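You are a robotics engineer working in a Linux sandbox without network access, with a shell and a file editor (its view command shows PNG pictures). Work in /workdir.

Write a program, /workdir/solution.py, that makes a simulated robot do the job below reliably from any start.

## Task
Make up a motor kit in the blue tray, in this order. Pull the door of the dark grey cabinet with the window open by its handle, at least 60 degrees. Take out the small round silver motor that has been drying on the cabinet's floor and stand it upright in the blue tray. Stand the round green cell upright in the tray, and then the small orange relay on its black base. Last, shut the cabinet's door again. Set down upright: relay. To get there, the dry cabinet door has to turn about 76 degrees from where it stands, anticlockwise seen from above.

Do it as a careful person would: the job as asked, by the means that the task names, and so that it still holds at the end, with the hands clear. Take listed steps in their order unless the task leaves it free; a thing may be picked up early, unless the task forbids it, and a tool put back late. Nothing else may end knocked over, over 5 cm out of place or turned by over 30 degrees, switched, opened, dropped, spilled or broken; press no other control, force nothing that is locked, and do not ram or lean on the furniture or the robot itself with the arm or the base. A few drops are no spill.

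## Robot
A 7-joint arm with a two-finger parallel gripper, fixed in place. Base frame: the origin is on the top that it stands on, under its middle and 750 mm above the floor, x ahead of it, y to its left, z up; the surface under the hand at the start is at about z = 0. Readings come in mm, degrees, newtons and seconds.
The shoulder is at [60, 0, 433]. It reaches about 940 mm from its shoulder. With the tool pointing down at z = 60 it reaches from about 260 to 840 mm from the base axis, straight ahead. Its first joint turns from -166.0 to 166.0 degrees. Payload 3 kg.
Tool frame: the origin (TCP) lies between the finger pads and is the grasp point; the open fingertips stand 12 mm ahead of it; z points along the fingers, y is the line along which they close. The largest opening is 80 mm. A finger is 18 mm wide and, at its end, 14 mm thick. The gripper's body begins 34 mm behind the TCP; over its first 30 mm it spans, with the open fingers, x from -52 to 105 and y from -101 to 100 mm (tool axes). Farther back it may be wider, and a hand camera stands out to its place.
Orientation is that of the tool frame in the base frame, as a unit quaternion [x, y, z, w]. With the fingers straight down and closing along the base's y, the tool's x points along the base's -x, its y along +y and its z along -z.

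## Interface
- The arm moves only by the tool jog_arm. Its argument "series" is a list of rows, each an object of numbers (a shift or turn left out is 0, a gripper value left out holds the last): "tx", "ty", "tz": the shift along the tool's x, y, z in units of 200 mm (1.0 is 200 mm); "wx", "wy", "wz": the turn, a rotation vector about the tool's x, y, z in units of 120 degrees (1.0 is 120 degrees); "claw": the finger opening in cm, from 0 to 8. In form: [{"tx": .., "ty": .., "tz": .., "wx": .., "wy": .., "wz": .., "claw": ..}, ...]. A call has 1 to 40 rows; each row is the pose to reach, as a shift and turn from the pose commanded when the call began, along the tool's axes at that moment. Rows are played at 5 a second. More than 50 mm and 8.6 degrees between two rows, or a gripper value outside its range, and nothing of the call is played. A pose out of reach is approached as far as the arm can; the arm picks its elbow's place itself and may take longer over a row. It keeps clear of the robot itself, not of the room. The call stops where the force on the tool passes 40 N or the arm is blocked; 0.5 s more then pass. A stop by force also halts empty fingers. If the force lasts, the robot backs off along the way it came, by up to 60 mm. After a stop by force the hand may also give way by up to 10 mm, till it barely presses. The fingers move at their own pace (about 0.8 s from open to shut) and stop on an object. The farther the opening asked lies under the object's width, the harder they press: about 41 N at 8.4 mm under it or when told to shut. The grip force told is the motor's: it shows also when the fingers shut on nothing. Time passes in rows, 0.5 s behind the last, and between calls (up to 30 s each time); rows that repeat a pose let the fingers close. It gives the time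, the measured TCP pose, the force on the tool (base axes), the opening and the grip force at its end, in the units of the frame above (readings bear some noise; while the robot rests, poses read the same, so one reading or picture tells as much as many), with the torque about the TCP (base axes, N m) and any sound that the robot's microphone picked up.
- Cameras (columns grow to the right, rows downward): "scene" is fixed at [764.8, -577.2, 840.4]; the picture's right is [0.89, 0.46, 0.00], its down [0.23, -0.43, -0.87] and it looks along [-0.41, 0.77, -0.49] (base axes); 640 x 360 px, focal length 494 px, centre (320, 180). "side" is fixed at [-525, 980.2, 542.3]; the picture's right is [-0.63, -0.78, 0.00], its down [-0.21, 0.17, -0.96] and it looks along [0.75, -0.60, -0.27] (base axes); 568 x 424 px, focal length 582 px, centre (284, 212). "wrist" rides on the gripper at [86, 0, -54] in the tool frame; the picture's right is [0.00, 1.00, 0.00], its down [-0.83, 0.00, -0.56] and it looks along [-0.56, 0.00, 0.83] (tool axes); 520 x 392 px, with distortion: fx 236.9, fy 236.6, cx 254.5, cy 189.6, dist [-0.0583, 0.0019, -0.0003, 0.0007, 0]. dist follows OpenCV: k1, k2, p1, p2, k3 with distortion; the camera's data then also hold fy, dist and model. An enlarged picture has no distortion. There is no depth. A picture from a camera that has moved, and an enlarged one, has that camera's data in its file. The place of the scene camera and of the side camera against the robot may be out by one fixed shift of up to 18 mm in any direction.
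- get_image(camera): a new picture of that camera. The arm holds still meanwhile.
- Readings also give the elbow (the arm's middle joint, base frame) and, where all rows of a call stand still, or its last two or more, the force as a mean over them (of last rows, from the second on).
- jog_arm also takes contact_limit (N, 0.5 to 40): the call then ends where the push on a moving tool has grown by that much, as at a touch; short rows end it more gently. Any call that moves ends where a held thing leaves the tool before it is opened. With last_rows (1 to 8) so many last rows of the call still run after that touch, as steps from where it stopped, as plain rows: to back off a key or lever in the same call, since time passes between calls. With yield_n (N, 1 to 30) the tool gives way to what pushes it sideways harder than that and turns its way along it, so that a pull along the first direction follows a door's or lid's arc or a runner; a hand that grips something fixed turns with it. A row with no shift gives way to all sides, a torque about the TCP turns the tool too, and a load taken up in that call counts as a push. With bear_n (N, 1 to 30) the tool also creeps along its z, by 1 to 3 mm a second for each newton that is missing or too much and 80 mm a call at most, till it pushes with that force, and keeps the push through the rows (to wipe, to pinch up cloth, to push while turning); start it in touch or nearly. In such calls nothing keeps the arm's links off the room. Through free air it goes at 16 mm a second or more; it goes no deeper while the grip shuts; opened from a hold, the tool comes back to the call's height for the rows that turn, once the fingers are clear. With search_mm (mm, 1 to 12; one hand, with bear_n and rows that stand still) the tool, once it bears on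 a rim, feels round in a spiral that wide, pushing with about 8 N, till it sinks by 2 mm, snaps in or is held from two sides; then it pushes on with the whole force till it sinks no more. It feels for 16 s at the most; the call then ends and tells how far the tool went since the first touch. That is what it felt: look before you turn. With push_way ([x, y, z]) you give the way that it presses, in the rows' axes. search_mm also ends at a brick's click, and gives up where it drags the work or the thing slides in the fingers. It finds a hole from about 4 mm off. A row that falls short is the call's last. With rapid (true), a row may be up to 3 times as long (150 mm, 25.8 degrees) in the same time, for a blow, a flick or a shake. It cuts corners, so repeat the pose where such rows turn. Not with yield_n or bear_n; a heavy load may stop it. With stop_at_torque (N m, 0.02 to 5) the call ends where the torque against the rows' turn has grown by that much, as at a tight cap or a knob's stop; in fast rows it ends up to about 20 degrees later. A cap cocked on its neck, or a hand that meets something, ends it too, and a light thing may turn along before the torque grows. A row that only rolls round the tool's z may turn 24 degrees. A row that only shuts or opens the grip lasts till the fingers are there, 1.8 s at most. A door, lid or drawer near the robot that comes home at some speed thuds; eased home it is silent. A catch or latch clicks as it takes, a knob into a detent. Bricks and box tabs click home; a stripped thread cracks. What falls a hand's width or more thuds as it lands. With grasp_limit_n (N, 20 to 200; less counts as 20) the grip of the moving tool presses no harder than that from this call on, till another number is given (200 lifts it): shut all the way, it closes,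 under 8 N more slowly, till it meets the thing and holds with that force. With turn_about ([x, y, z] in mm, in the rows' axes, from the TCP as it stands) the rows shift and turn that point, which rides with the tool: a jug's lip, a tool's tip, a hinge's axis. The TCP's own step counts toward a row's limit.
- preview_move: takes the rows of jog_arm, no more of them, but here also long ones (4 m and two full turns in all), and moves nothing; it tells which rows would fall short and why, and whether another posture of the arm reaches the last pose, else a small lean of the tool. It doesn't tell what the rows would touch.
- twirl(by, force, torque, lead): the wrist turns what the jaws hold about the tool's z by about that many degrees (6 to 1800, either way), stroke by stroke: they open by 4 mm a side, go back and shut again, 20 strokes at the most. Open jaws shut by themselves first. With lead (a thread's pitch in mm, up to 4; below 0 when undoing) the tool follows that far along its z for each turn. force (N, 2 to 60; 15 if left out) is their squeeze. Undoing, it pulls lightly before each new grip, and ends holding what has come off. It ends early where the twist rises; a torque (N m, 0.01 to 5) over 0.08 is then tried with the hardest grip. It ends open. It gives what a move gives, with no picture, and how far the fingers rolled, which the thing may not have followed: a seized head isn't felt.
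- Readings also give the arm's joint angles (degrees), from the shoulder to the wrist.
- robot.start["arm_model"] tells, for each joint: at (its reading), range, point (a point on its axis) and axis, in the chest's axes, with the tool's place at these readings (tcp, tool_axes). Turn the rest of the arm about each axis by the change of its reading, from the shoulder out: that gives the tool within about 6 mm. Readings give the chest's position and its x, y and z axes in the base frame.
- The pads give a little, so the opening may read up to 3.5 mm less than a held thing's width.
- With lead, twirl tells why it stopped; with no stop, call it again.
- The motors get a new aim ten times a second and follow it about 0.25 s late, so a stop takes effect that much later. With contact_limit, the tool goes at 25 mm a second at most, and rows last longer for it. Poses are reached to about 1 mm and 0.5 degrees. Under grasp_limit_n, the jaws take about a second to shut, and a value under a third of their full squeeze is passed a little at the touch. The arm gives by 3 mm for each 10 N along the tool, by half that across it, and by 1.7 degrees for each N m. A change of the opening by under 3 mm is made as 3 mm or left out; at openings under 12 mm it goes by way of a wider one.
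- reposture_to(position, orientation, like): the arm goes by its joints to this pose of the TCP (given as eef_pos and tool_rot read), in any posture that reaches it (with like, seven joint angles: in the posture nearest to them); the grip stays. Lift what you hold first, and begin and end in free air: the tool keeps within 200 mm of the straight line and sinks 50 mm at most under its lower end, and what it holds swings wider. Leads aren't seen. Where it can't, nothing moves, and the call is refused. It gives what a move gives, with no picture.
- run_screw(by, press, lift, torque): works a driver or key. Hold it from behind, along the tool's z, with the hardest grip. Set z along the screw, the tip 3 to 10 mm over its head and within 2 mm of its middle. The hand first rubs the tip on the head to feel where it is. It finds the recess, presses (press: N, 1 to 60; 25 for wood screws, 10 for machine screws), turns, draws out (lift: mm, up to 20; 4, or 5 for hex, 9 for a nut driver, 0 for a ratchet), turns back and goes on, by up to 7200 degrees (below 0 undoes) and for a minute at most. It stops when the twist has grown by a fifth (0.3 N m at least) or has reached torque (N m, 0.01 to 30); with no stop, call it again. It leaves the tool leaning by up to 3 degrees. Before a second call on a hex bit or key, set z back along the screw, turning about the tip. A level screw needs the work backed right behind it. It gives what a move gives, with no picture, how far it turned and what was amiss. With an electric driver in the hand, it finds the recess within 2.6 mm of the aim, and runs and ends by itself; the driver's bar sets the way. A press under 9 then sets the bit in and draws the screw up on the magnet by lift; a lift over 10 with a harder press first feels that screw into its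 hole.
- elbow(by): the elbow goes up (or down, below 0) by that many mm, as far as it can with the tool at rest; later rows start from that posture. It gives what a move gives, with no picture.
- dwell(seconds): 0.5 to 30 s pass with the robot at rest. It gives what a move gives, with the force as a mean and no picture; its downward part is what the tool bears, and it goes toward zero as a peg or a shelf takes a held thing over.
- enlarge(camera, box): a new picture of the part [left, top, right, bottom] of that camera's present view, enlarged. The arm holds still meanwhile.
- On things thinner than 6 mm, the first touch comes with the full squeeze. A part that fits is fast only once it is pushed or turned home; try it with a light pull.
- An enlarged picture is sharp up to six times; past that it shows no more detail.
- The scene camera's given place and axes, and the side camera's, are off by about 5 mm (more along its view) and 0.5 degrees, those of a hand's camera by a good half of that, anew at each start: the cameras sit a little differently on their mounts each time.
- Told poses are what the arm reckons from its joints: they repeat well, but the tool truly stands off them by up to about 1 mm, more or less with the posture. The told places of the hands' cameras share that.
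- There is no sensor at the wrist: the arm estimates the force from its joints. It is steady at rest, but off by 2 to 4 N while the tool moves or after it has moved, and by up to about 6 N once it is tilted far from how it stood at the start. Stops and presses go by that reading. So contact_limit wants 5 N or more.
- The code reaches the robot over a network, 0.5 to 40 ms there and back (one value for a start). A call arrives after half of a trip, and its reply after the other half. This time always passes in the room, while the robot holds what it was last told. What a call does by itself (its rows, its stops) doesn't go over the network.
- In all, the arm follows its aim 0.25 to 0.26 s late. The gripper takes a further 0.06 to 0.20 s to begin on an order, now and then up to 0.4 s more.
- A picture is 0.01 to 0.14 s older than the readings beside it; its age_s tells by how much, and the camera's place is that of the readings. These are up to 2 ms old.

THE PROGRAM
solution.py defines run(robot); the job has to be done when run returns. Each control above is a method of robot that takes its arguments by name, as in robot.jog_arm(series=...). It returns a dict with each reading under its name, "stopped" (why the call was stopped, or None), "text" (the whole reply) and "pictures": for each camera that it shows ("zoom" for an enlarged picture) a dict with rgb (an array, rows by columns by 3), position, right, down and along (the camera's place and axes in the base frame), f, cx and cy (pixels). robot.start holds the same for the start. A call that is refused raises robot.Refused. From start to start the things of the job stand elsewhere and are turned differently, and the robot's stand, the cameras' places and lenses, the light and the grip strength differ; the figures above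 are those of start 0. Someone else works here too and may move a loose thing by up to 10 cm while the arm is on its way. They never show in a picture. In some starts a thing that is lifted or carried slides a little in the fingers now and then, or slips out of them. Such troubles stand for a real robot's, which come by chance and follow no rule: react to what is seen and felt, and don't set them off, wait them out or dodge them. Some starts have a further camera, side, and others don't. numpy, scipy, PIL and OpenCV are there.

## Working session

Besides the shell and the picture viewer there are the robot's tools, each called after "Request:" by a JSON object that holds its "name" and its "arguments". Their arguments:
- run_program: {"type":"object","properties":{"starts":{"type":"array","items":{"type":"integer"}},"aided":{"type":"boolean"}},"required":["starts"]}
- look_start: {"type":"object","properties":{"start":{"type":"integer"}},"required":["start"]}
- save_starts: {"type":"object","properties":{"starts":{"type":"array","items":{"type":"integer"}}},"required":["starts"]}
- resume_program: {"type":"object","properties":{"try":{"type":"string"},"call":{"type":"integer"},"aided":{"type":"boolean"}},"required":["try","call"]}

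Start 0 reads:
time: 0.0
eef_pos: [232.9, 313.2, 386.0]
tool_rot: [0.0, 1.0, 0.0, 0.0]
contact_force: [0.0, 0.0, 0.0]
ft_torque: [0.0, 0.0, 0.0]
opening: 80.0
grasp_force: 0.2
joint angles: [59.1, -30.9, 2.0, 156.0, 1.2, 54.9, 60.1]
elbow: [11.1, -77.0, 745.9]
chest position: [-0.1, -0.1, 433.1]
chest axes: [[1.0, 0.0002, 0.0], [-0.0002, 1.0, 0.0], [0.0, 0.0, 1.0]]
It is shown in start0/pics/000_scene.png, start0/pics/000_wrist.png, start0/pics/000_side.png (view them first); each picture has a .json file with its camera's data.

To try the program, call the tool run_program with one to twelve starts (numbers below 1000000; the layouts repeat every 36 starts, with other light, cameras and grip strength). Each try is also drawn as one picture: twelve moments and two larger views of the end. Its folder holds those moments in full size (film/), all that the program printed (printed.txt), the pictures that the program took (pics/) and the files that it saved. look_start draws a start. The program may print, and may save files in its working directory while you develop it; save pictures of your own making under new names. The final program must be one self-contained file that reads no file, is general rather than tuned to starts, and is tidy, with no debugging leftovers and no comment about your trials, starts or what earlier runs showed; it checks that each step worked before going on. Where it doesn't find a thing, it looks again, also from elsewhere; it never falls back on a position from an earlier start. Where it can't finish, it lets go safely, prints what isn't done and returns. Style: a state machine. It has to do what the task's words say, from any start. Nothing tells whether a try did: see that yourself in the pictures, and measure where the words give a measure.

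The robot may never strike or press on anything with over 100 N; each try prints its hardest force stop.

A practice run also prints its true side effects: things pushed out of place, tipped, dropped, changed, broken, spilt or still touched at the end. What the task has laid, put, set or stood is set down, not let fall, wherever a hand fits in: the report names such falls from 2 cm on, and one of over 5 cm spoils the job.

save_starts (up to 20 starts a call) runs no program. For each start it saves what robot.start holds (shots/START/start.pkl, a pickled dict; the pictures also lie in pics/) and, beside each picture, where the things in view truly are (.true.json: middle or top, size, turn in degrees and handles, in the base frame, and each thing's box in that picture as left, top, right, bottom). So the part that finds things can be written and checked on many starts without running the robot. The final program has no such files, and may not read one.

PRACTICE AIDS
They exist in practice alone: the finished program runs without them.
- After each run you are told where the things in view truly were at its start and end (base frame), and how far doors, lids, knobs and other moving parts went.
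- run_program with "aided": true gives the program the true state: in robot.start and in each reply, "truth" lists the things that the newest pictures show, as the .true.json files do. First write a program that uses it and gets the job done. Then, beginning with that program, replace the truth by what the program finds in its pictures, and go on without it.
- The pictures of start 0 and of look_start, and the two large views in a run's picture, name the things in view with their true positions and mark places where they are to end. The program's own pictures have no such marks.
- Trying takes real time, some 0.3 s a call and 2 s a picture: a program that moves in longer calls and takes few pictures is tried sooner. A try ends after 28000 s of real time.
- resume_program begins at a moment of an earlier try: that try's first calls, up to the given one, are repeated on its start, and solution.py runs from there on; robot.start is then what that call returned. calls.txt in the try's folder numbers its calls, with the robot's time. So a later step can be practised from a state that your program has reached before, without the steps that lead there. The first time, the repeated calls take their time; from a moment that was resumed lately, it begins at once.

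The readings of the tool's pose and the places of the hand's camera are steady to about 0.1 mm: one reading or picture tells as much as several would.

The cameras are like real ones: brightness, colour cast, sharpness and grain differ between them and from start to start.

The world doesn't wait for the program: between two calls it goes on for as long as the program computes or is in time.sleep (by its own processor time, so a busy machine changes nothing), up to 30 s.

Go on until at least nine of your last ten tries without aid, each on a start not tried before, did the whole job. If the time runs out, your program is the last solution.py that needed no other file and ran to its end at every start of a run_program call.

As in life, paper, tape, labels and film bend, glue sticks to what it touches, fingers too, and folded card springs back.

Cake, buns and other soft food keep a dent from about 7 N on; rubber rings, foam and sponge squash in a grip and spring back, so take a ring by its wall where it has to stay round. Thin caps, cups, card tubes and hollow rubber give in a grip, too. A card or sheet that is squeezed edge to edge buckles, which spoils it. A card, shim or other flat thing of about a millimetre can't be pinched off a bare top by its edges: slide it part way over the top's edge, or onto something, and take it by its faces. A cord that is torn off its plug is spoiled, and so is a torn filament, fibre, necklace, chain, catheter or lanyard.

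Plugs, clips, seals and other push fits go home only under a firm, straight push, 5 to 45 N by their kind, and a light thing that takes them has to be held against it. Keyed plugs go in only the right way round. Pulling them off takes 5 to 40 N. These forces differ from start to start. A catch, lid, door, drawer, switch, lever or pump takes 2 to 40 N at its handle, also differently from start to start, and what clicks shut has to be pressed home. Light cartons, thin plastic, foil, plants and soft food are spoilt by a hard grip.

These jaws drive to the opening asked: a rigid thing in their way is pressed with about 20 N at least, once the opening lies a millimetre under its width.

```bash
cd /workdir; ls -laR . | head -50; cat start0/pics/*.json; nproc; free -g; python3 -c "import cv2, scipy, numpy; print(cv2.__version__, scipy.__version__, numpy.__version__)"; python3 --version; pip list 2>/dev/null
```

```text
.:
total 16
drwxr-xr-x  4 agent agent 4096 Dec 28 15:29 .
drwxr-xr-x 22 root  root  4096 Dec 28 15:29 ..
drwxr-xr-x  2 agent agent 4096 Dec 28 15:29 pics
drwxr-xr-x  3 agent agent 4096 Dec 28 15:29 start0

./pics:
total 8
drwxr-xr-x 2 agent agent 4096 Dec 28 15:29 .
drwxr-xr-x 4 agent agent 4096 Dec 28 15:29 ..

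./start0:
total 12
drwxr-xr-x 3 agent agent 4096 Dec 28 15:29 .
drwxr-xr-x 4 agent agent 4096 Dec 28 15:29 ..
drwxr-xr-x 2 agent agent 4096 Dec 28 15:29 pics

./start0/pics:
total 1096
drwxr-xr-x 2 agent agent   4096 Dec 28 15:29 .
drwxr-xr-x 3 agent agent   4096 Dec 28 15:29 ..
-rw-r--r-- 1 agent agent    193 Jan  1  1970 000_scene.json
-rw-r--r-- 1 agent agent 355873 Jan  1  1970 000_scene.png
-rw-r--r-- 1 agent agent    197 Jan  1  1970 000_side.json
-rw-r--r-- 1 agent agent 400782 Jan  1  1970 000_side.png
-rw-r--r-- 1 agent agent    271 Jan  1  1970 000_wrist.json
-rw-r--r-- 1 agent agent 342018 Jan  1  1970 000_wrist.png
{"position": [764.8, -577.2, 840.4], "right": [0.8855, 0.4646, 0.0], "down": [0.226, -0.4308, -0.8737], "along": [-0.4059, 0.7737, -0.4865], "f": 494.5, "cx": 320.0, "cy": 180.0, "age_s": 0.09}{"position": [-525.0, 980.2, 542.3], "right": [-0.6259, -0.7799, 0.0], "down": [-0.2097, 0.1683, -0.9632], "along": [0.7512, -0.6028, -0.2689], "f": 582.5, "cx": 284.0, "cy": 212.0, "age_s": 0.083}{"position": [147.3, 313.0, 440.3], "right": [-0.0008, 1.0, 0.0001], "down": [0.8269, 0.0006, 0.5624], "along": [0.5624, 0.0005, -0.8269], "f": 236.9, "cx": 254.5, "cy": 189.6, "fy": 236.6, "dist": [-0.0583, 0.0019, -0.0003, 0.0007, 0], "model": "radial", "age_s": 0.043}2
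               total        used        free      shared  buff/cache   available
Mem:               3           0           3           0           0           3
Swap:              0           0           0
4.12.0 1.16.1 2.3.5
Python 3.13.15
```

View /workdir/start0/pics/000_scene.png

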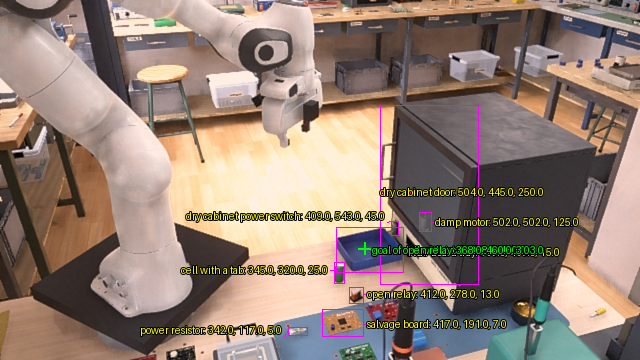

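View /workdir/start0/pics/000_wrist.png

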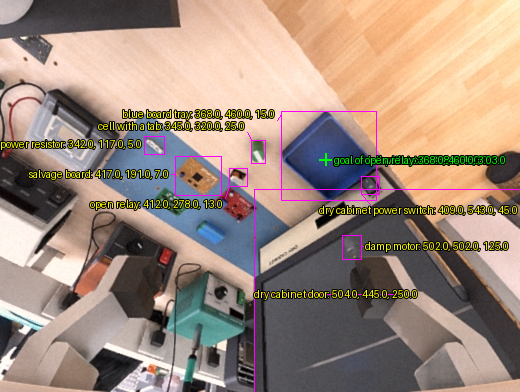

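View /workdir/start0/pics/000_side.png

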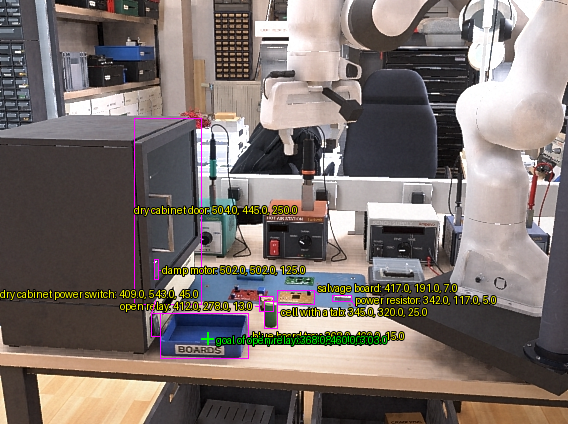

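Request:
{"name": "save_starts", "arguments": {"starts": [0,1,2,3,4,5,6,7,8,9,10,11,12,13,14,15,16,17,18,19]}}

```text
shots/0: start.pkl, pics/000_scene.true.json, pics/000_wrist.true.json, pics/000_side.true.json
shots/1: start.pkl, pics/000_scene.true.json, pics/000_wrist.true.json, pics/000_side.true.json
shots/2: start.pkl, pics/000_scene.true.json, pics/000_wrist.true.json, pics/000_side.true.json
shots/3: start.pkl, pics/000_scene.true.json, pics/000_wrist.true.json, pics/000_side.true.json
shots/4: start.pkl, pics/000_scene.true.json, pics/000_wrist.true.json, pics/000_side.true.json
shots/5: start.pkl, pics/000_scene.true.json, pics/000_wrist.true.json, pics/000_side.true.json
shots/6: start.pkl, pics/000_scene.true.json, pics/000_wrist.true.json, pics/000_side.true.json
shots/7: start.pkl, pics/000_scene.true.json, pics/000_wrist.true.json, pics/000_side.true.json
shots/8: start.pkl, pics/000_scene.true.json, pics/000_wrist.true.json, pics/000_side.true.json
shots/9: start.pkl, pics/000_scene.true.json, pics/000_wrist.true.json, pics/000_side.true.json
shots/10: start.pkl, pics/000_scene.true.json, pics/000_wrist.true.json, pics/000_side.true.json
shots/11: start.pkl, pics/000_scene.true.json, pics/000_wrist.true.json, pics/000_side.true.json
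shots/12: start.pkl, pics/000_scene.true.json, pics/000_wrist.true.json, pics/000_side.true.json
shots/13: start.pkl, pics/000_scene.true.json, pics/000_wrist.true.json, pics/000_side.true.json
shots/14: start.pkl, pics/000_scene.true.json, pics/000_wrist.true.json, pics/000_side.true.json
shots/15: start.pkl, pics/000_scene.true.json, pics/000_wrist.true.json, pics/000_side.true.json
shots/16: start.pkl, pics/000_scene.true.json, pics/000_wrist.true.json, pics/000_side.true.json
shots/17: start.pkl, pics/000_scene.true.json, pics/000_wrist.true.json, pics/000_side.true.json
shots/18: start.pkl, pics/000_scene.true.json, pics/000_wrist.true.json, pics/000_side.true.json
shots/19: start.pkl, pics/000_scene.true.json, pics/000_wrist.true.json, pics/000_side.true.json
```

```bash
cd /workdir; ls -R shots/0; for f in shots/0/pics/*.true.json; do echo $f; cat $f; echo; done; python3 -c "
import pickle
s=pickle.load(open('shots/0/start.pkl','rb'))
for k,v in s.items():
    if k=='pictures':
        for c,p in v.items(): print(c,{a:(b.shape if a=='rgb' else b) for a,b in p.items()})
    else: print(k,':',v)
"
```

```text
shots/0:
pics
start.pkl

shots/0/pics:
000_scene.json
000_scene.png
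000_scene.true.json
000_side.json
000_side.png
000_side.true.json
000_wrist.json
000_wrist.png
000_wrist.true.json
shots/0/pics/000_scene.true.json
{"time_s": 0.0, "things": [{"name": "dry cabinet door", "centre": [504.0, 445.0, 250.0], "handles": [[368.0, 523.0, 250.0]], "moves": "turns", "axis": [0.0, 0.0, 1.0], "pivot": [631.0, 316.0, 250.0], "now": 0.0, "shut_open": [0.0, 92.0], "box": [380, 105, 478, 284]}, {"name": "damp motor", "centre": [502.0, 502.0, 125.0], "size": [27.0, 27.0, 49.0], "yaw": -135.0, "tilt": 0, "foot_top_z": [100.0, 149.0], "box": [419, 212, 431, 231]}, {"name": "blue board tray", "top": [368.0, 460.0, 3.0], "size": [142.0, 112.0], "yaw": -132.0}, {"name": "cell with a tab", "centre": [345.0, 320.0, 25.0], "size": [26.0, 26.0, 50.0], "yaw": -153.0, "tilt": 0, "foot_top_z": [0.0, 50.0], "box": [334, 262, 344, 283]}, {"name": "open relay", "centre": [412.0, 278.0, 13.0], "size": [30.0, 22.0, 26.0], "yaw": 63.0, "tilt": 0, "foot_top_z": [0.0, 26.0], "box": [349, 287, 363, 303]}, {"name": "blue board tray", "centre": [368.0, 460.0, 15.0], "size": [150.0, 120.0, 30.0], "yaw": -132.0, "tilt": 0, "foot_top_z": [0.0, 30.0], "box": [336, 227, 403, 272]}, {"name": "power resistor", "centre": [342.0, 117.0, 5.0], "size": [36.0, 10.0, 10.0], "yaw": -139.0, "tilt": 0, "foot_top_z": [0.0, 10.0], "box": [288, 327, 307, 335]}, {"name": "salvage board", "centre": [417.0, 191.0, 7.0], "size": [80.0, 60.0, 14.0], "yaw": -135.0, "tilt": 0, "foot_top_z": [0.0, 14.0], "box": [322, 309, 363, 336]}, {"name": "dry cabinet power switch", "centre": [409.0, 543.0, 45.0], "handles": [[405.0, 540.0, 34.0]], "moves": "turns", "axis": [0.71, -0.71, 0.0], "pivot": [411.0, 545.0, 45.0], "now": -7.0, "shut_open": [-7.0, 7.0], "box": [391, 221, 398, 235]}]}
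shots/0/pics/000_side.true.json
{"time_s": 0.0, "things": [{"name": "dry cabinet door", "centre": [504.0, 445.0, 250.0], "handles": [[368.0, 523.0, 250.0]], "moves": "turns", "axis": [0.0, 0.0, 1.0], "pivot": [631.0, 316.0, 250.0], "now": 0.0, "shut_open": [0.0, 92.0], "box": [134, 118, 201, 304]}, {"name": "damp motor", "centre": [502.0, 502.0, 125.0], "size": [27.0, 27.0, 49.0], "yaw": -135.0, "tilt": 0, "foot_top_z": [100.0, 149.0], "box": [154, 259, 158, 279]}, {"name": "blue board tray", "top": [368.0, 460.0, 3.0], "size": [142.0, 112.0], "yaw": -132.0}, {"name": "cell with a tab", "centre": [345.0, 320.0, 25.0], "size": [26.0, 26.0, 50.0], "yaw": -153.0, "tilt": 0, "foot_top_z": [0.0, 50.0], "box": [264, 301, 277, 328]}, {"name": "open relay", "centre": [412.0, 278.0, 13.0], "size": [30.0, 22.0, 26.0], "yaw": 63.0, "tilt": 0, "foot_top_z": [0.0, 26.0], "box": [259, 296, 273, 311]}, {"name": "blue board tray", "centre": [368.0, 460.0, 15.0], "size": [150.0, 120.0, 30.0], "yaw": -132.0, "tilt": 0, "foot_top_z": [0.0, 30.0], "box": [160, 313, 248, 358]}, {"name": "power resistor", "centre": [342.0, 117.0, 5.0], "size": [36.0, 10.0, 10.0], "yaw": -139.0, "tilt": 0, "foot_top_z": [0.0, 10.0], "box": [332, 295, 351, 301]}, {"name": "salvage board", "centre": [417.0, 191.0, 7.0], "size": [80.0, 60.0, 14.0], "yaw": -135.0, "tilt": 0, "foot_top_z": [0.0, 14.0], "box": [277, 290, 314, 304]}, {"name": "dry cabinet power switch", "centre": [409.0, 543.0, 45.0], "handles": [[405.0, 540.0, 34.0]], "moves": "turns", "axis": [0.71, -0.71, 0.0], "pivot": [411.0, 545.0, 45.0], "now": -7.0, "shut_open": [-7.0, 7.0], "box": [151, 313, 160, 336]}]}
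shots/0/pics/000_wrist.true.json
{"time_s": 0.0, "things": [{"name": "dry cabinet door", "centre": [504.0, 445.0, 250.0], "handles": [[368.0, 523.0, 250.0]], "moves": "turns", "axis": [0.0, 0.0, 1.0], "pivot": [631.0, 316.0, 250.0], "now": 0.0, "shut_open": [0.0, 92.0], "box": [254, 189, 542, 398]}, {"name": "damp motor", "centre": [502.0, 502.0, 125.0], "size": [27.0, 27.0, 49.0], "yaw": -135.0, "tilt": 0, "foot_top_z": [100.0, 149.0], "box": [342, 235, 361, 259]}, {"name": "blue board tray", "top": [368.0, 460.0, 3.0], "size": [142.0, 112.0], "yaw": -132.0}, {"name": "cell with a tab", "centre": [345.0, 320.0, 25.0], "size": [26.0, 26.0, 50.0], "yaw": -153.0, "tilt": 0, "foot_top_z": [0.0, 50.0], "box": [251, 140, 265, 163]}, {"name": "open relay", "centre": [412.0, 278.0, 13.0], "size": [30.0, 22.0, 26.0], "yaw": 63.0, "tilt": 0, "foot_top_z": [0.0, 26.0], "box": [229, 168, 247, 186]}, {"name": "blue board tray", "centre": [368.0, 460.0, 15.0], "size": [150.0, 120.0, 30.0], "yaw": -132.0, "tilt": 0, "foot_top_z": [0.0, 30.0], "box": [281, 111, 376, 200]}, {"name": "power resistor", "centre": [342.0, 117.0, 5.0], "size": [36.0, 10.0, 10.0], "yaw": -139.0, "tilt": 0, "foot_top_z": [0.0, 10.0], "box": [144, 136, 164, 154]}, {"name": "salvage board", "centre": [417.0, 191.0, 7.0], "size": [80.0, 60.0, 14.0], "yaw": -135.0, "tilt": 0, "foot_top_z": [0.0, 14.0], "box": [175, 156, 221, 195]}, {"name": "dry cabinet power switch", "centre": [409.0, 543.0, 45.0], "handles": [[405.0, 540.0, 34.0]], "moves": "turns", "axis": [0.71, -0.71, 0.0], "pivot": [411.0, 545.0, 45.0], "now": -7.0, "shut_open": [-7.0, 7.0], "box": [361, 176, 379, 194]}]}
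stopped : None
text : time: 0.0
eef_pos: [232.9, 313.2, 386.0]
tool_rot: [0.0, 1.0, 0.0, 0.0]
contact_force: [0.0, 0.0, 0.0]
ft_torque: [0.0, 0.0, 0.0]
opening: 80.0
grasp_force: 0.2
joint angles: [59.1, -30.9, 2.0, 156.0, 1.2, 54.9, 60.1]
elbow: [11.1, -77.0, 745.9]
chest position: [-0.1, -0.1, 433.1]
chest axes: [[1.0, 0.0002, 0.0], [-0.0002, 1.0, 0.0], [0.0, 0.0, 1.0]]
time : 0.0
eef_pos : [232.9, 313.2, 386.0]
tool_rot : [0.0, 1.0, 0.0, 0.0]
contact_force : [0.0, 0.0, 0.0]
ft_torque : [0.0, 0.0, 0.0]
opening : 80.0
grasp_force : 0.2
joint angles : [59.1, -30.9, 2.0, 156.0, 1.2, 54.9, 60.1]
elbow : [11.1, -77.0, 745.9]
chest position : [-0.1, -0.1, 433.1]
chest axes : [[1.0, 0.0002, 0.0], [-0.0002, 1.0, 0.0], [0.0, 0.0, 1.0]]
scene {'position': array([ 764.8, -577.2,  840.4]), 'right': array([0.8855, 0.4646, 0.    ]), 'down': array([ 0.226 , -0.4308, -0.8737]), 'along': array([-0.4059,  0.7737, -0.4865]), 'f': 494.5, 'cx': 320.0, 'cy': 180.0, 'age_s': 0.09, 'rgb': (360, 640, 3)}
wrist {'position': array([147.3, 313. , 440.3]), 'right': array([-8.e-04,  1.e+00,  1.e-04]), 'down': array([8.269e-01, 6.000e-04, 5.624e-01]), 'along': array([ 5.624e-01,  5.000e-04, -8.269e-01]), 'f': 236.9, 'cx': 254.5, 'cy': 189.6, 'fy': 236.6, 'dist': array([-0.0583,  0.0019, -0.0003,  0.0007,  0.    ]), 'model': 'radial', 'age_s': 0.043, 'rgb': (392, 520, 3)}
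side {'position': array([-525. ,  980.2,  542.3]), 'right': array([-0.6259, -0.7799,  0.    ]), 'down': array([-0.2097,  0.1683, -0.9632]), 'along': array([ 0.7512, -0.6028, -0.2689]), 'f': 582.5, 'cx': 284.0, 'cy': 212.0, 'age_s': 0.083, 'rgb': (424, 568, 3)}
arm_model : {'at': [59.15, -30.95, 1.97, 156.04, 1.24, 54.91, 60.09], 'range': [[-164.0, 164.0], [-99.0, 99.0], [-164.0, 164.0], [6.0, 174.0], [-164.0, 164.0], [-33.0, 179.0], [-209.0, 119.0]], 'point': [[60.0, 0.0, 0.0], [60.0, 0.0, 0.0], [-23.3, -139.5, 271.1], [10.5, -77.3, 313.5], [189.1, 237.1, 160.1], [189.1, 237.1, 160.1], [232.9, 313.4, 53.1]], 'axis': [[0.0, 0.0, 1.0], [-0.8585, 0.5128, 0.0], [-0.2637, -0.4415, 0.8577], [-0.8731, 0.4872, -0.0177], [0.4075, 0.7094, -0.575], [-0.8671, 0.4981, 0.0], [-0.0002, -0.0002, -1.0]], 'slides': [False, False, False, False, False, False, False], 'tcp': [232.9, 313.3, -46.9], 'tool_axes': [[-1.0, -0.0006, 0.0002], [-0.0006, 1.0, -0.0002], [-0.0002, -0.0002, -1.0]]}
```

Request:
{"name": "save_starts", "arguments": {"starts": [20,21,22,23,24,25,26,27,28,29,30,31,32,33,34,35]}}

```text
shots/20: start.pkl, pics/000_scene.true.json, pics/000_wrist.true.json, pics/000_side.true.json
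shots/21: start.pkl, pics/000_scene.true.json, pics/000_wrist.true.json, pics/000_side.true.json
shots/22: start.pkl, pics/000_scene.true.json, pics/000_wrist.true.json, pics/000_side.true.json
shots/23: start.pkl, pics/000_scene.true.json, pics/000_wrist.true.json, pics/000_side.true.json
shots/24: start.pkl, pics/000_scene.true.json, pics/000_wrist.true.json, pics/000_side.true.json
shots/25: start.pkl, pics/000_scene.true.json, pics/000_wrist.true.json, pics/000_side.true.json
shots/26: start.pkl, pics/000_scene.true.json, pics/000_wrist.true.json, pics/000_side.true.json
shots/27: start.pkl, pics/000_scene.true.json, pics/000_wrist.true.json, pics/000_side.true.json
shots/28: start.pkl, pics/000_scene.true.json, pics/000_wrist.true.json, pics/000_side.true.json
shots/29: start.pkl, pics/000_scene.true.json, pics/000_wrist.true.json, pics/000_side.true.json
shots/30: start.pkl, pics/000_scene.true.json, pics/000_wrist.true.json, pics/000_side.true.json
shots/31: start.pkl, pics/000_scene.true.json, pics/000_wrist.true.json, pics/000_side.true.json
shots/32: start.pkl, pics/000_scene.true.json, pics/000_wrist.true.json, pics/000_side.true.json
shots/33: start.pkl, pics/000_scene.true.json, pics/000_wrist.true.json, pics/000_side.true.json
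shots/34: start.pkl, pics/000_scene.true.json, pics/000_wrist.true.json, pics/000_side.true.json
shots/35: start.pkl, pics/000_scene.true.json, pics/000_wrist.true.json, pics/000_side.true.json
```

```bash
mkdir -p /workdir/dev; cd /workdir; cat > dev/util.py <<'E'
import pickle, json, glob, numpy as np, cv2
def load(s):
    st=pickle.load(open(f'/workdir/shots/{s}/start.pkl','rb'))
    T={}
    for f in glob.glob(f'/workdir/shots/{s}/pics/*.true.json'):
        for t in json.load(open(f))['things']:
            k=t['name']+('_top' if 'top' in t else '')
            T[k]=t
    return st,T
E
python3 -c "
import sys; sys.path.insert(0,'dev')
from util import *
np.set_printoptions(suppress=True,linewidth=200,precision=0)
for s in range(36):
    st,T=load(s)
    d=T['dry cabinet door']
    p=np.array(d['pivot']);c=np.array(d['centre']);h=np.array(d['handles'][0])
    print(s,list(st['pictures']),st['eef_pos'],st['tool_rot'],st['joint angles'],st['chest position'])
    print('   piv',p,'c',c,'h',h,d['axis'],d['now'],d['shut_open'])
    for k,t in T.items():
        if 'size' in t and 'centre' in t: print('    ',k,t['centre'],t['size'],t['yaw'],t['tilt'])
" | head -330
```

```text
0 ['scene', 'wrist', 'side'] [232.9, 313.2, 386.0] [0.0, 1.0, 0.0, 0.0] [59.1, -30.9, 2.0, 156.0, 1.2, 54.9, 60.1] [-0.1, -0.1, 433.1]
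   piv [631. 316. 250.] c [504. 445. 250.] h [368. 523. 250.] [0.0, 0.0, 1.0] 0.0 [0.0, 92.0]
     damp motor [502.0, 502.0, 125.0] [27.0, 27.0, 49.0] -135.0 0
     cell with a tab [345.0, 320.0, 25.0] [26.0, 26.0, 50.0] -153.0 0
     open relay [412.0, 278.0, 13.0] [30.0, 22.0, 26.0] 63.0 0
     blue board tray [368.0, 460.0, 15.0] [150.0, 120.0, 30.0] -132.0 0
     power resistor [342.0, 117.0, 5.0] [36.0, 10.0, 10.0] -139.0 0
     salvage board [417.0, 191.0, 7.0] [80.0, 60.0, 14.0] -135.0 0
1 ['scene', 'wrist', 'side'] [361.3, 406.5, 476.8] [0.0, 1.0, 0.001, 0.0] [49.8, -9.0, 3.4, 122.0, 0.6, 66.9, 53.0] [0.0, 0.2, 433.1]
   piv [631. 316. 250.] c [504. 445. 250.] h [368. 523. 250.] [0.0, 0.0, 1.0] 0.0 [0.0, 92.0]
     damp motor [502.0, 502.0, 125.0] [27.0, 27.0, 49.0] -135.0 0
     cell with a tab [195.0, 250.0, 25.0] [26.0, 26.0, 50.0] 77.0 0
     open relay [236.0, 344.0, 13.0] [30.0, 22.0, 26.0] -102.0 0
2 ['scene', 'wrist', 'side'] [47.9, 472.8, 433.6] [-0.001, 1.0, 0.0, 0.0] [57.5, -15.2, 32.2, 132.4, 9.2, 60.8, 84.2] [0.1, -0.2, 433.1]
   piv [631. 316. 250.] c [504. 445. 250.] h [368. 523. 250.] [0.0, 0.0, 1.0] 0.0 [0.0, 92.0]
     damp motor [502.0, 502.0, 125.0] [27.0, 27.0, 49.0] -135.0 0
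     cell with a tab [241.0, 268.0, 25.0] [26.0, 26.0, 50.0] -18.0 0
     open relay [472.0, 362.0, 13.0] [30.0, 22.0, 26.0] -160.0 0
3 ['scene', 'wrist', 'side'] [364.7, 231.2, 388.3] [0.0, 1.0, 0.0, 0.0] [35.5, -26.2, 1.6, 152.0, 0.9, 54.2, 36.5] [0.1, 0.1, 432.9]
   piv [667. 352. 250.] c [539. 480. 250.] h [403. 559. 250.] [0.0, 0.0, 1.0] 0.0 [0.0, 92.0]
     damp motor [537.0, 538.0, 125.0] [27.0, 27.0, 49.0] -135.0 0
     cell with a tab [440.0, 310.0, 25.0] [26.0, 26.0, 50.0] -36.0 0
     open relay [242.0, 375.0, 13.0] [30.0, 22.0, 26.0] 157.0 0
     hot air wand [654.0, 18.0, 225.0] [31.0, 31.0, 190.0] -135.0 0
     blue board tray [281.0, 245.0, 15.0] [150.0, 120.0, 30.0] 129.0 0
     power resistor [378.0, 152.0, 5.0] [36.0, 10.0, 10.0] -139.0 0
     salvage board [453.0, 226.0, 7.0] [80.0, 60.0, 14.0] -135.0 0
     amplifier board [530.0, 304.0, 7.0] [85.0, 60.0, 14.0] -135.0 0
     washed board [523.0, 156.0, 1.0] [70.0, 50.0, 2.0] -135.0 0
     test jig [346.0, 7.0, 20.0] [130.0, 110.0, 40.0] -135.0 0
4 ['scene', 'wrist', 'side'] [378.2, -303.8, 429.3] [0.0, 1.0, 0.001, 0.0] [2.4, -25.3, -42.7, 138.0, -19.0, 62.5, -28.4] [-0.0, 0.1, 433.0]
   piv [ 670. -223.  250.] c [671. -42. 250.] h [630. 110. 250.] [0.0, 0.0, 1.0] 0.0 [0.0, 92.0]
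     damp motor [710.0, 0.0, 125.0] [27.0, 27.0, 49.0] -180.0 0
     cell with a tab [403.0, 136.0, 25.0] [26.0, 26.0, 50.0] 75.0 0
     open relay [232.0, 115.0, 13.0] [30.0, 22.0, 26.0] 81.0 0
     hot air wand [425.0, -450.0, 225.0] [31.0, 31.0, 190.0] -180.0 0
     soldering iron [683.0, -452.0, 223.0] [21.0, 21.0, 185.0] -180.0 2
     hot air station [455.0, -470.0, 100.0] [168.0, 166.0, 200.0] -180.0 0
     washed board [430.0, -260.0, 1.0] [70.0, 50.0, 2.0] 180.0 0
5 ['scene', 'wrist', 'side'] [287.0, 277.2, 400.2] [0.001, 1.0, 0.0, 0.0] [49.1, -32.0, 1.6, 154.6, 1.0, 57.4, 49.9] [-0.1, 0.1, 433.0]
   piv [ 670. -223.  250.] c [671. -42. 250.] h [630. 110. 250.] [0.0, 0.0, 1.0] 0.0 [0.0, 92.0]
     damp motor [710.0, 0.0, 125.0] [27.0, 27.0, 49.0] 180.0 0
     cell with a tab [623.0, -101.0, 25.0] [26.0, 26.0, 50.0] -112.0 0
     open relay [276.0, 100.0, 13.0] [30.0, 22.0, 26.0] 79.0 0
6 ['scene', 'wrist', 'side'] [403.9, 269.1, 471.9] [0.0, 1.0, 0.0, 0.001] [36.6, -21.0, 1.4, 134.7, 0.5, 66.2, 37.6] [-0.1, 0.0, 433.2]
   piv [631. 316. 250.] c [504. 445. 250.] h [368. 523. 250.] [0.0, 0.0, 1.0] 0.0 [0.0, 92.0]
     damp motor [502.0, 502.0, 125.0] [27.0, 27.0, 49.0] -135.0 0
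     cell with a tab [127.0, 296.0, 25.0] [26.0, 26.0, 50.0] -12.0 0
     open relay [469.0, 357.0, 13.0] [30.0, 22.0, 26.0] 80.0 0
     wire spool [689.0, 513.0, 307.0] [68.0, 68.0, 46.0] -45.0 0
     hot air wand [619.0, -18.0, 225.0] [31.0, 31.0, 190.0] -135.0 0
     circuit board [583.0, 619.0, 285.0] [60.0, 40.0, 2.0] -45.0 0
7 ['scene', 'wrist', 'side'] [458.9, 223.7, 458.7] [0.001, 1.0, 0.001, 0.0] [27.1, -16.8, 2.0, 132.7, 0.7, 64.0, 28.8] [0.0, -0.1, 433.0]
   piv [631. 316. 250.] c [504. 445. 250.] h [368. 523. 250.] [0.0, 0.0, 1.0] 0.0 [0.0, 92.0]
     damp motor [502.0, 502.0, 125.0] [27.0, 27.0, 49.0] -135.0 0
     cell with a tab [194.0, 331.0, 25.0] [26.0, 26.0, 50.0] 17.0 0
     open relay [260.0, 286.0, 13.0] [30.0, 22.0, 26.0] -37.0 0
     hot air wand [619.0, -18.0, 225.0] [31.0, 31.0, 190.0] -135.0 0
     wire spool [689.0, 513.0, 307.0] [68.0, 68.0, 46.0] -45.0 0
     soldering iron [802.0, 164.0, 223.0] [21.0, 21.0, 185.0] -135.0 2
8 ['scene', 'wrist', 'side'] [368.5, -315.8, 469.9] [0.0, 1.0, 0.0, 0.0] [-4.0, -25.6, -37.2, 133.6, -16.3, 68.1, -32.1] [-0.2, 0.0, 433.0]
   piv [ 670. -223.  250.] c [671. -42. 250.] h [630. 110. 250.] [0.0, 0.0, 1.0] 0.0 [0.0, 92.0]
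     damp motor [710.0, 0.0, 125.0] [27.0, 27.0, 49.0] -180.0 0
     cell with a tab [266.0, 119.0, 25.0] [26.0, 26.0, 50.0] 3.0 0
     open relay [620.0, 137.0, 13.0] [30.0, 22.0, 26.0] -27.0 0
     hot air wand [425.0, -450.0, 225.0] [31.0, 31.0, 190.0] -180.0 0
     soldering iron [683.0, -452.0, 223.0] [21.0, 21.0, 185.0] -180.0 2
     hot air station [455.0, -470.0, 100.0] [168.0, 166.0, 200.0] -180.0 0
9 ['scene', 'wrist', 'side'] [313.5, 318.1, 470.9] [-0.001, 1.0, -0.002, 0.0] [49.4, -26.3, 1.9, 139.4, 0.8, 67.0, 50.7] [-0.2, 0.0, 432.7]
   piv [702. 387. 250.] c [574. 516. 250.] h [438. 594. 250.] [0.0, 0.0, 1.0] 0.0 [0.0, 92.0]
     damp motor [573.0, 573.0, 125.0] [27.0, 27.0, 49.0] -135.0 0
     cell with a tab [329.0, 142.0, 25.0] [26.0, 26.0, 50.0] -25.0 0
     open relay [264.0, 245.0, 13.0] [30.0, 22.0, 26.0] -6.0 0
10 ['scene', 'wrist', 'side'] [438.5, 207.0, 460.5] [0.001, 1.0, 0.0, 0.0] [26.0, -21.5, 2.5, 136.8, 1.0, 64.7, 27.9] [-0.0, -0.0, 433.1]
   piv [631. 316. 250.] c [504. 445. 250.] h [368. 523. 250.] [0.0, 0.0, 1.0] 0.0 [0.0, 92.0]
     damp motor [502.0, 502.0, 125.0] [27.0, 27.0, 49.0] -135.0 0
     cell with a tab [314.0, 192.0, 25.0] [26.0, 26.0, 50.0] 93.0 0
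     open relay [243.0, 267.0, 13.0] [30.0, 22.0, 26.0] 67.0 0
     hot air wand [619.0, -18.0, 225.0] [31.0, 31.0, 190.0] -135.0 0
     wire spool [689.0, 513.0, 307.0] [68.0, 68.0, 46.0] -45.0 0
     soldering iron [803.0, 163.0, 223.0] [21.0, 21.0, 185.0] -135.0 2
11 ['scene', 'wrist', 'side'] [544.1, 31.7, 404.5] [0.0, 1.0, 0.0, 0.0] [0.7, -8.9, 3.0, 132.9, 0.6, 56.0, 3.3] [-0.1, -0.1, 433.0]
   piv [ 720. -223.  250.] c [721. -42. 250.] h [680. 110. 250.] [0.0, 0.0, 1.0] 0.0 [0.0, 92.0]
     damp motor [760.0, 0.0, 125.0] [27.0, 27.0, 49.0] -180.0 0
     cell with a tab [459.0, 34.0, 25.0] [26.0, 26.0, 50.0] -109.0 0
     open relay [265.0, 122.0, 13.0] [30.0, 22.0, 26.0] -170.0 0
     circuit board [900.0, 25.0, 285.0] [60.0, 40.0, 2.0] -90.0 0
     wire spool [900.0, -125.0, 307.0] [68.0, 68.0, 46.0] -90.0 0
     blue board tray [610.0, 58.0, 15.0] [150.0, 120.0, 30.0] -22.0 0
     dry cabinet [870.0, -45.0, 200.0] [360.0, 280.0, 400.0] -90.0 0
     amplifier board [590.0, -160.0, 7.0] [85.0, 60.0, 14.0] 180.0 0
12 ['scene', 'wrist', 'side'] [217.1, -313.9, 478.2] [0.0, 1.0, -0.001, 0.0] [-61.7, -37.6, -1.5, 146.8, -1.0, 70.7, -62.5] [-0.2, 0.0, 433.1]
   piv [ 387. -702.  250.] c [ 515. -575.  250.] h [ 594. -438.  250.] [0.0, 0.0, 1.0] 0.0 [0.0, 92.0]
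     damp motor [573.0, -573.0, 125.0] [27.0, 27.0, 49.0] 135.0 0
     cell with a tab [407.0, -527.0, 25.0] [26.0, 26.0, 50.0] 42.0 0
     open relay [260.0, -142.0, 13.0] [30.0, 22.0, 26.0] -49.0 0
13 ['scene', 'wrist', 'side'] [499.6, 18.7, 396.9] [0.0, 1.0, 0.0, 0.0] [0.6, -16.1, 1.8, 141.6, 0.6, 54.5, 2.0] [0.1, 0.0, 433.0]
   piv [ 387. -702.  250.] c [ 515. -575.  250.] h [ 594. -438.  250.] [0.0, 0.0, 1.0] 0.0 [0.0, 92.0]
     damp motor [573.0, -573.0, 125.0] [27.0, 27.0, 49.0] 135.0 0
     cell with a tab [235.0, -204.0, 25.0] [26.0, 26.0, 50.0] -108.0 0
     open relay [429.0, -251.0, 13.0] [30.0, 22.0, 26.0] -176.0 0
14 ['scene', 'wrist', 'side'] [382.4, -173.0, 446.9] [0.0, 1.0, 0.0, 0.0] [-22.1, -33.5, -5.5, 148.5, -3.4, 64.9, -25.3] [-0.1, -0.1, 433.0]
   piv [ 770. -223.  250.] c [771. -42. 250.] h [730. 110. 250.] [0.0, 0.0, 1.0] 0.0 [0.0, 92.0]
     damp motor [810.0, 0.0, 125.0] [27.0, 27.0, 49.0] -180.0 0
     cell with a tab [315.0, 48.0, 25.0] [26.0, 26.0, 50.0] -28.0 0
     open relay [406.0, 125.0, 13.0] [30.0, 22.0, 26.0] 92.0 0
     hot air wand [525.0, -450.0, 225.0] [31.0, 31.0, 190.0] -180.0 0
     test jig [300.0, -240.0, 20.0] [130.0, 110.0, 40.0] 180.0 0
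     power resistor [425.0, -160.0, 5.0] [36.0, 10.0, 10.0] 176.0 0
15 ['scene', 'wrist', 'side'] [453.4, -71.1, 476.9] [-0.001, 1.0, 0.0, 0.0] [-9.5, -28.0, -0.6, 139.9, -0.3, 68.1, -10.0] [-0.0, -0.0, 433.1]
   piv [ 316. -631.  250.] c [ 445. -504.  250.] h [ 523. -368.  250.] [0.0, 0.0, 1.0] 0.0 [0.0, 92.0]
     damp motor [502.0, -502.0, 125.0] [27.0, 27.0, 49.0] 135.0 0
     cell with a tab [92.0, -274.0, 25.0] [26.0, 26.0, 50.0] -13.0 0
     open relay [103.0, -192.0, 13.0] [30.0, 22.0, 26.0] 64.0 0
16 ['scene', 'wrist', 'side'] [350.3, -335.8, 438.4] [0.0, 1.0, 0.0, 0.0] [-3.5, -24.8, -42.0, 136.5, -18.2, 63.7, -34.5] [-0.1, -0.0, 433.1]
   piv [ 387. -702.  250.] c [ 515. -575.  250.] h [ 594. -438.  250.] [0.0, 0.0, 1.0] 0.0 [0.0, 92.0]
     damp motor [573.0, -573.0, 125.0] [27.0, 27.0, 49.0] 135.0 0
     cell with a tab [107.0, -497.0, 25.0] [26.0, 26.0, 50.0] 155.0 0
     open relay [245.0, -207.0, 13.0] [30.0, 22.0, 26.0] 42.0 0
17 ['scene', 'wrist', 'side'] [255.0, -416.3, 468.8] [0.0, 1.0, 0.0, 0.001] [-64.5, -16.7, -0.4, 131.2, -0.1, 65.6, -64.8] [0.0, 0.2, 433.1]
   piv [ 387. -702.  250.] c [ 515. -575.  250.] h [ 594. -438.  250.] [0.0, 0.0, 1.0] 0.0 [0.0, 92.0]
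     damp motor [573.0, -573.0, 125.0] [27.0, 27.0, 49.0] 135.0 0
     cell with a tab [154.0, -506.0, 25.0] [26.0, 26.0, 50.0] -66.0 0
     open relay [212.0, -177.0, 13.0] [30.0, 22.0, 26.0] 130.0 0
     hot air wand [53.0, -689.0, 225.0] [31.0, 31.0, 190.0] 135.0 0
18 ['scene', 'wrist', 'side'] [432.6, 242.1, 488.5] [0.0, 1.0, 0.0, 0.0] [30.8, -20.2, 1.9, 131.4, 0.7, 68.7, 32.4] [-0.0, -0.2, 433.0]
   piv [631. 316. 250.] c [504. 445. 250.] h [368. 523. 250.] [0.0, 0.0, 1.0] 0.0 [0.0, 92.0]
     damp motor [502.0, 502.0, 125.0] [27.0, 27.0, 49.0] -135.0 0
     cell with a tab [411.0, 467.0, 25.0] [26.0, 26.0, 50.0] -22.0 0
     open relay [364.0, 223.0, 13.0] [30.0, 22.0, 26.0] -26.0 0
     hot air wand [619.0, -18.0, 225.0] [31.0, 31.0, 190.0] -135.0 0
     wire spool [689.0, 513.0, 307.0] [68.0, 68.0, 46.0] -45.0 0
     soldering iron [802.0, 164.0, 223.0] [21.0, 21.0, 185.0] -135.0 2
19 ['scene', 'wrist', 'side'] [233.2, -392.0, 457.2] [0.0, 1.0, 0.0, 0.0] [-66.0, -21.9, -0.2, 137.6, -0.1, 64.2, -66.1] [-0.2, -0.0, 432.9]
   piv [ 387. -702.  250.] c [ 515. -575.  250.] h [ 594. -438.  250.] [0.0, 0.0, 1.0] 0.0 [0.0, 92.0]
     damp motor [573.0, -573.0, 125.0] [27.0, 27.0, 49.0] 135.0 0
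     cell with a tab [301.0, -289.0, 25.0] [26.0, 26.0, 50.0] 16.0 0
     open relay [180.0, -216.0, 13.0] [30.0, 22.0, 26.0] -99.0 0
     hot air wand [53.0, -689.0, 225.0] [31.0, 31.0, 190.0] 135.0 0
20 ['scene', 'wrist', 'side'] [112.6, -424.8, 456.5] [0.0, 1.0, -0.001, 0.0] [-82.2, -21.9, -0.7, 137.8, -0.3, 64.1, -82.7] [0.1, -0.0, 433.0]
   piv [ 387. -702.  250.] c [ 515. -575.  250.] h [ 594. -438.  250.] [0.0, 0.0, 1.0] 0.0 [0.0, 92.0]
     damp motor [573.0, -573.0, 125.0] [27.0, 27.0, 49.0] 135.0 0
     cell with a tab [210.0, -245.0, 25.0] [26.0, 26.0, 50.0] 161.0 0
     open relay [319.0, -435.0, 13.0] [30.0, 22.0, 26.0] -100.0 0
     hot air wand [53.0, -689.0, 225.0] [31.0, 31.0, 190.0] 135.0 0
     black meter probe [-225.0, -411.0, 170.0] [17.0, 17.0, 140.0] 136.0 1
     test jig [42.0, -382.0, 20.0] [130.0, 110.0, 40.0] 135.0 0
21 ['scene', 'wrist', 'side'] [376.0, -307.2, 427.0] [-0.001, 1.0, 0.0, 0.0] [2.1, -25.1, -43.0, 138.1, -19.1, 62.1, -29.0] [-0.1, 0.0, 433.1]
   piv [ 670. -223.  250.] c [671. -42. 250.] h [630. 110. 250.] [0.0, 0.0, 1.0] 0.0 [0.0, 92.0]
     damp motor [710.0, 0.0, 125.0] [27.0, 27.0, 49.0] -180.0 0
     cell with a tab [353.0, 85.0, 25.0] [26.0, 26.0, 50.0] 128.0 0
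     open relay [289.0, 56.0, 13.0] [30.0, 22.0, 26.0] -45.0 0
     hot air wand [425.0, -450.0, 225.0] [31.0, 31.0, 190.0] -180.0 0
     soldering iron [683.0, -452.0, 223.0] [21.0, 21.0, 185.0] -180.0 2
     hot air station [455.0, -470.0, 100.0] [168.0, 166.0, 200.0] -180.0 0
     washed board [430.0, -260.0, 1.0] [70.0, 50.0, 2.0] 180.0 0
     hot air station plug [395.0, -632.0, 125.0] [36.0, 40.0, 43.0] -180.0 90
22 ['scene', 'wrist', 'side'] [489.8, 21.3, 446.4] [0.0, 1.0, 0.0, 0.0] [2.0, -21.0, 0.8, 138.5, 0.3, 62.5, 2.6] [-0.1, 0.1, 433.2]
   piv [ 770. -223.  250.] c [771. -42. 250.] h [730. 110. 250.] [0.0, 0.0, 1.0] 0.0 [0.0, 92.0]
     damp motor [810.0, 0.0, 125.0] [27.0, 27.0, 49.0] 180.0 0
     cell with a tab [307.0, 78.0, 25.0] [26.0, 26.0, 50.0] -93.0 0
     open relay [378.0, -68.0, 13.0] [30.0, 22.0, 26.0] -99.0 0
23 ['scene', 'wrist', 'side'] [185.1, 487.3, 445.5] [0.0, 1.0, 0.0, 0.0] [72.5, -8.2, 3.0, 125.8, 0.5, 62.4, 75.2] [0.0, -0.1, 433.0]
   piv [631. 316. 250.] c [504. 445. 250.] h [368. 523. 250.] [0.0, 0.0, 1.0] 0.0 [0.0, 92.0]
     damp motor [502.0, 502.0, 125.0] [27.0, 27.0, 49.0] -135.0 0
     cell with a tab [395.0, 83.0, 25.0] [26.0, 26.0, 50.0] 171.0 0
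     open relay [165.0, 269.0, 13.0] [30.0, 22.0, 26.0] -103.0 0
     circuit board [583.0, 619.0, 285.0] [60.0, 40.0, 2.0] -45.0 0
24 ['scene', 'wrist', 'side'] [468.8, 126.0, 403.0] [0.001, 1.0, 0.001, -0.002] [15.4, -18.7, 1.6, 143.1, 0.8, 55.8, 16.6] [-0.2, 0.0, 432.9]
   piv [ 670. -223.  250.] c [671. -42. 250.] h [630. 110. 250.] [0.0, 0.0, 1.0] 0.0 [0.0, 92.0]
     damp motor [710.0, 0.0, 125.0] [27.0, 27.0, 49.0] 180.0 0
     cell with a tab [209.0, -135.0, 25.0] [26.0, 26.0, 50.0] -127.0 0
     open relay [311.0, -31.0, 13.0] [30.0, 22.0, 26.0] 47.0 0
     blue board tray [467.0, 67.0, 15.0] [150.0, 120.0, 30.0] -65.0 0
     circuit board [850.0, 25.0, 285.0] [60.0, 40.0, 2.0] -90.0 0
25 ['scene', 'wrist', 'side'] [444.2, 52.4, 436.7] [0.0, 1.0, 0.0, 0.0] [5.8, -28.6, 1.9, 146.4, 1.1, 62.2, 6.9] [0.1, 0.3, 433.0]
   piv [ 770. -223.  250.] c [771. -42. 250.] h [730. 110. 250.] [0.0, 0.0, 1.0] 0.0 [0.0, 92.0]
     damp motor [810.0, 0.0, 125.0] [27.0, 27.0, 49.0] 180.0 0
     cell with a tab [282.0, 20.0, 25.0] [26.0, 26.0, 50.0] 29.0 0
     open relay [286.0, 69.0, 13.0] [30.0, 22.0, 26.0] -71.0 0
26 ['scene', 'wrist', 'side'] [387.1, 299.9, 487.3] [0.0, 1.0, 0.0, 0.001] [41.0, -20.3, 1.4, 131.8, 0.5, 68.5, 42.1] [0.0, -0.1, 433.0]
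   piv [702. 387. 250.] c [574. 516. 250.] h [438. 594. 250.] [0.0, 0.0, 1.0] 0.0 [0.0, 92.0]
     damp motor [573.0, 573.0, 125.0] [27.0, 27.0, 49.0] -135.0 0
     cell with a tab [280.0, 218.0, 25.0] [26.0, 26.0, 50.0] 92.0 0
     open relay [217.0, 327.0, 13.0] [30.0, 22.0, 26.0] 118.0 0
27 ['scene', 'wrist', 'side'] [484.8, -11.1, 444.3] [0.0, 1.0, -0.001, 0.0] [-0.3, -21.9, -1.0, 139.6, -0.5, 62.3, -1.1] [0.2, -0.0, 432.9]
   piv [ 620. -223.  250.] c [621. -42. 250.] h [580. 110. 250.] [0.0, 0.0, 1.0] 0.0 [0.0, 92.0]
     damp motor [660.0, 0.0, 125.0] [27.0, 27.0, 49.0] -180.0 0
     cell with a tab [331.0, -33.0, 25.0] [26.0, 26.0, 50.0] -168.0 0
     open relay [348.0, 120.0, 13.0] [30.0, 22.0, 26.0] 22.0 0
     wire spool [800.0, -125.0, 307.0] [68.0, 68.0, 46.0] -90.0 0
     dry cabinet [770.0, -45.0, 200.0] [360.0, 280.0, 400.0] -90.0 0
     blue board tray [484.0, 63.0, 15.0] [150.0, 120.0, 30.0] -5.0 0
28 ['scene', 'wrist', 'side'] [79.5, 403.0, 415.4] [-0.001, 1.0, 0.0, 0.0] [72.7, -24.9, 13.8, 145.9, 6.7, 58.5, 81.7] [0.0, 0.0, 433.0]
   piv [667. 352. 250.] c [539. 480. 250.] h [403. 559. 250.] [0.0, 0.0, 1.0] 0.0 [0.0, 92.0]
     damp motor [537.0, 538.0, 125.0] [27.0, 27.0, 49.0] -135.0 0
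     cell with a tab [242.0, 126.0, 25.0] [26.0, 26.0, 50.0] 130.0 0
     open relay [368.0, 273.0, 13.0] [30.0, 22.0, 26.0] -98.0 0
29 ['scene', 'wrist', 'side'] [189.6, 524.7, 452.9] [0.0, 1.0, 0.0, 0.0] [75.0, -2.1, 1.1, 117.8, 0.0, 64.4, 76.1] [0.0, 0.1, 433.0]
   piv [702. 387. 250.] c [575. 515. 250.] h [438. 594. 250.] [0.0, 0.0, 1.0] 0.0 [0.0, 92.0]
     damp motor [573.0, 573.0, 125.0] [27.0, 27.0, 49.0] -135.0 0
     cell with a tab [345.0, 464.0, 25.0] [26.0, 26.0, 50.0] 161.0 0
     open relay [258.0, 169.0, 13.0] [30.0, 22.0, 26.0] 54.0 0
30 ['scene', 'wrist', 'side'] [400.6, 273.5, 437.3] [0.0, 1.0, 0.0, -0.001] [45.4, -19.4, -6.2, 138.3, -2.4, 61.1, 40.7] [-0.1, 0.1, 432.9]
   piv [702. 387. 250.] c [574. 516. 250.] h [438. 594. 250.] [0.0, 0.0, 1.0] 0.0 [0.0, 92.0]
     damp motor [573.0, 573.0, 125.0] [27.0, 27.0, 49.0] -135.0 0
     cell with a tab [256.0, 274.0, 25.0] [26.0, 26.0, 50.0] -53.0 0
     open relay [375.0, 335.0, 13.0] [30.0, 22.0, 26.0] 133.0 0
     hot air wand [689.0, 53.0, 225.0] [31.0, 31.0, 190.0] -135.0 0
     power resistor [413.0, 187.0, 5.0] [36.0, 10.0, 10.0] -139.0 0
     salvage board [488.0, 262.0, 7.0] [80.0, 60.0, 14.0] -135.0 0
31 ['scene', 'wrist', 'side'] [103.8, -391.8, 482.8] [0.0, 1.0, 0.0, 0.0] [-82.1, -29.2, -1.3, 140.0, -0.7, 69.2, -83.0] [-0.0, -0.0, 433.0]
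   piv [ 316. -631.  250.] c [ 445. -504.  250.] h [ 523. -368.  250.] [0.0, 0.0, 1.0] 0.0 [0.0, 92.0]
     damp motor [502.0, -502.0, 125.0] [27.0, 27.0, 49.0] 135.0 0
     cell with a tab [38.0, -247.0, 25.0] [26.0, 26.0, 50.0] 19.0 0
     open relay [491.0, -349.0, 13.0] [30.0, 22.0, 26.0] 94.0 0
     hot air wand [-18.0, -619.0, 225.0] [31.0, 31.0, 190.0] 135.0 0
32 ['scene', 'wrist', 'side'] [0.5, 391.7, 423.0] [0.0, 1.0, 0.0, 0.0] [62.2, -31.5, 33.9, 145.8, 19.2, 62.5, 82.8] [-0.2, 0.0, 432.9]
   piv [702. 387. 250.] c [574. 516. 250.] h [438. 594. 250.] [0.0, 0.0, 1.0] 0.0 [0.0, 92.0]
     damp motor [573.0, 573.0, 125.0] [27.0, 27.0, 49.0] -135.0 0
     cell with a tab [265.0, 351.0, 25.0] [26.0, 26.0, 50.0] 113.0 0
     open relay [194.0, 292.0, 13.0] [30.0, 22.0, 26.0] 74.0 0
33 ['scene', 'wrist', 'side'] [423.5, 270.4, 474.3] [-0.001, 1.0, -0.001, 0.0] [34.6, -18.1, 1.9, 131.6, 0.6, 66.6, 36.1] [-0.1, -0.1, 432.9]
   piv [ 720. -223.  250.] c [721. -42. 250.] h [680. 110. 250.] [0.0, 0.0, 1.0] 0.0 [0.0, 92.0]
     damp motor [760.0, 0.0, 125.0] [27.0, 27.0, 49.0] 180.0 0
     cell with a tab [496.0, -95.0, 25.0] [26.0, 26.0, 50.0] -174.0 0
     open relay [245.0, 93.0, 13.0] [30.0, 22.0, 26.0] 107.0 0
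34 ['scene', 'wrist', 'side'] [531.9, 36.9, 462.9] [0.0, 1.0, 0.0, 0.0] [1.7, -14.1, 2.6, 129.4, 0.7, 64.7, 3.9] [0.1, 0.1, 433.0]
   piv [702. 387. 250.] c [574. 516. 250.] h [438. 594. 250.] [0.0, 0.0, 1.0] 0.0 [0.0, 92.0]
     damp motor [573.0, 573.0, 125.0] [27.0, 27.0, 49.0] -135.0 0
     cell with a tab [372.0, 156.0, 25.0] [26.0, 26.0, 50.0] -8.0 0
     open relay [203.0, 285.0, 13.0] [30.0, 22.0, 26.0] 151.0 0
     hot air wand [689.0, 53.0, 225.0] [31.0, 31.0, 190.0] -135.0 0
     black meter probe [411.0, -225.0, 170.0] [17.0, 17.0, 140.0] -134.0 1
     power supply [527.0, -138.0, 65.0] [194.0, 160.0, 130.0] -135.0 0
     hot air station [725.0, 60.0, 100.0] [168.0, 166.0, 200.0] -135.0 0
     hot air station plug [797.0, -97.0, 125.0] [36.0, 40.0, 43.0] -135.0 90
     soldering iron [873.0, 234.0, 223.0] [21.0, 21.0, 185.0] -135.0 2
35 ['scene', 'wrist', 'side'] [352.1, 257.7, 439.4] [0.0, 1.0, 0.0, 0.0] [39.5, -28.3, 1.8, 145.8, 1.0, 62.5, 40.6] [0.0, 0.0, 433.0]
   piv [ 670. -223.  250.] c [671. -42. 250.] h [630. 110. 250.] [0.0, 0.0, 1.0] 0.0 [0.0, 92.0]
     damp motor [710.0, 0.0, 125.0] [27.0, 27.0, 49.0] 180.0 0
     cell with a tab [356.0, -15.0, 25.0] [26.0, 26.0, 50.0] 98.0 0
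     open relay [287.0, 84.0, 13.0] [30.0, 22.0, 26.0] 107.0 0
```

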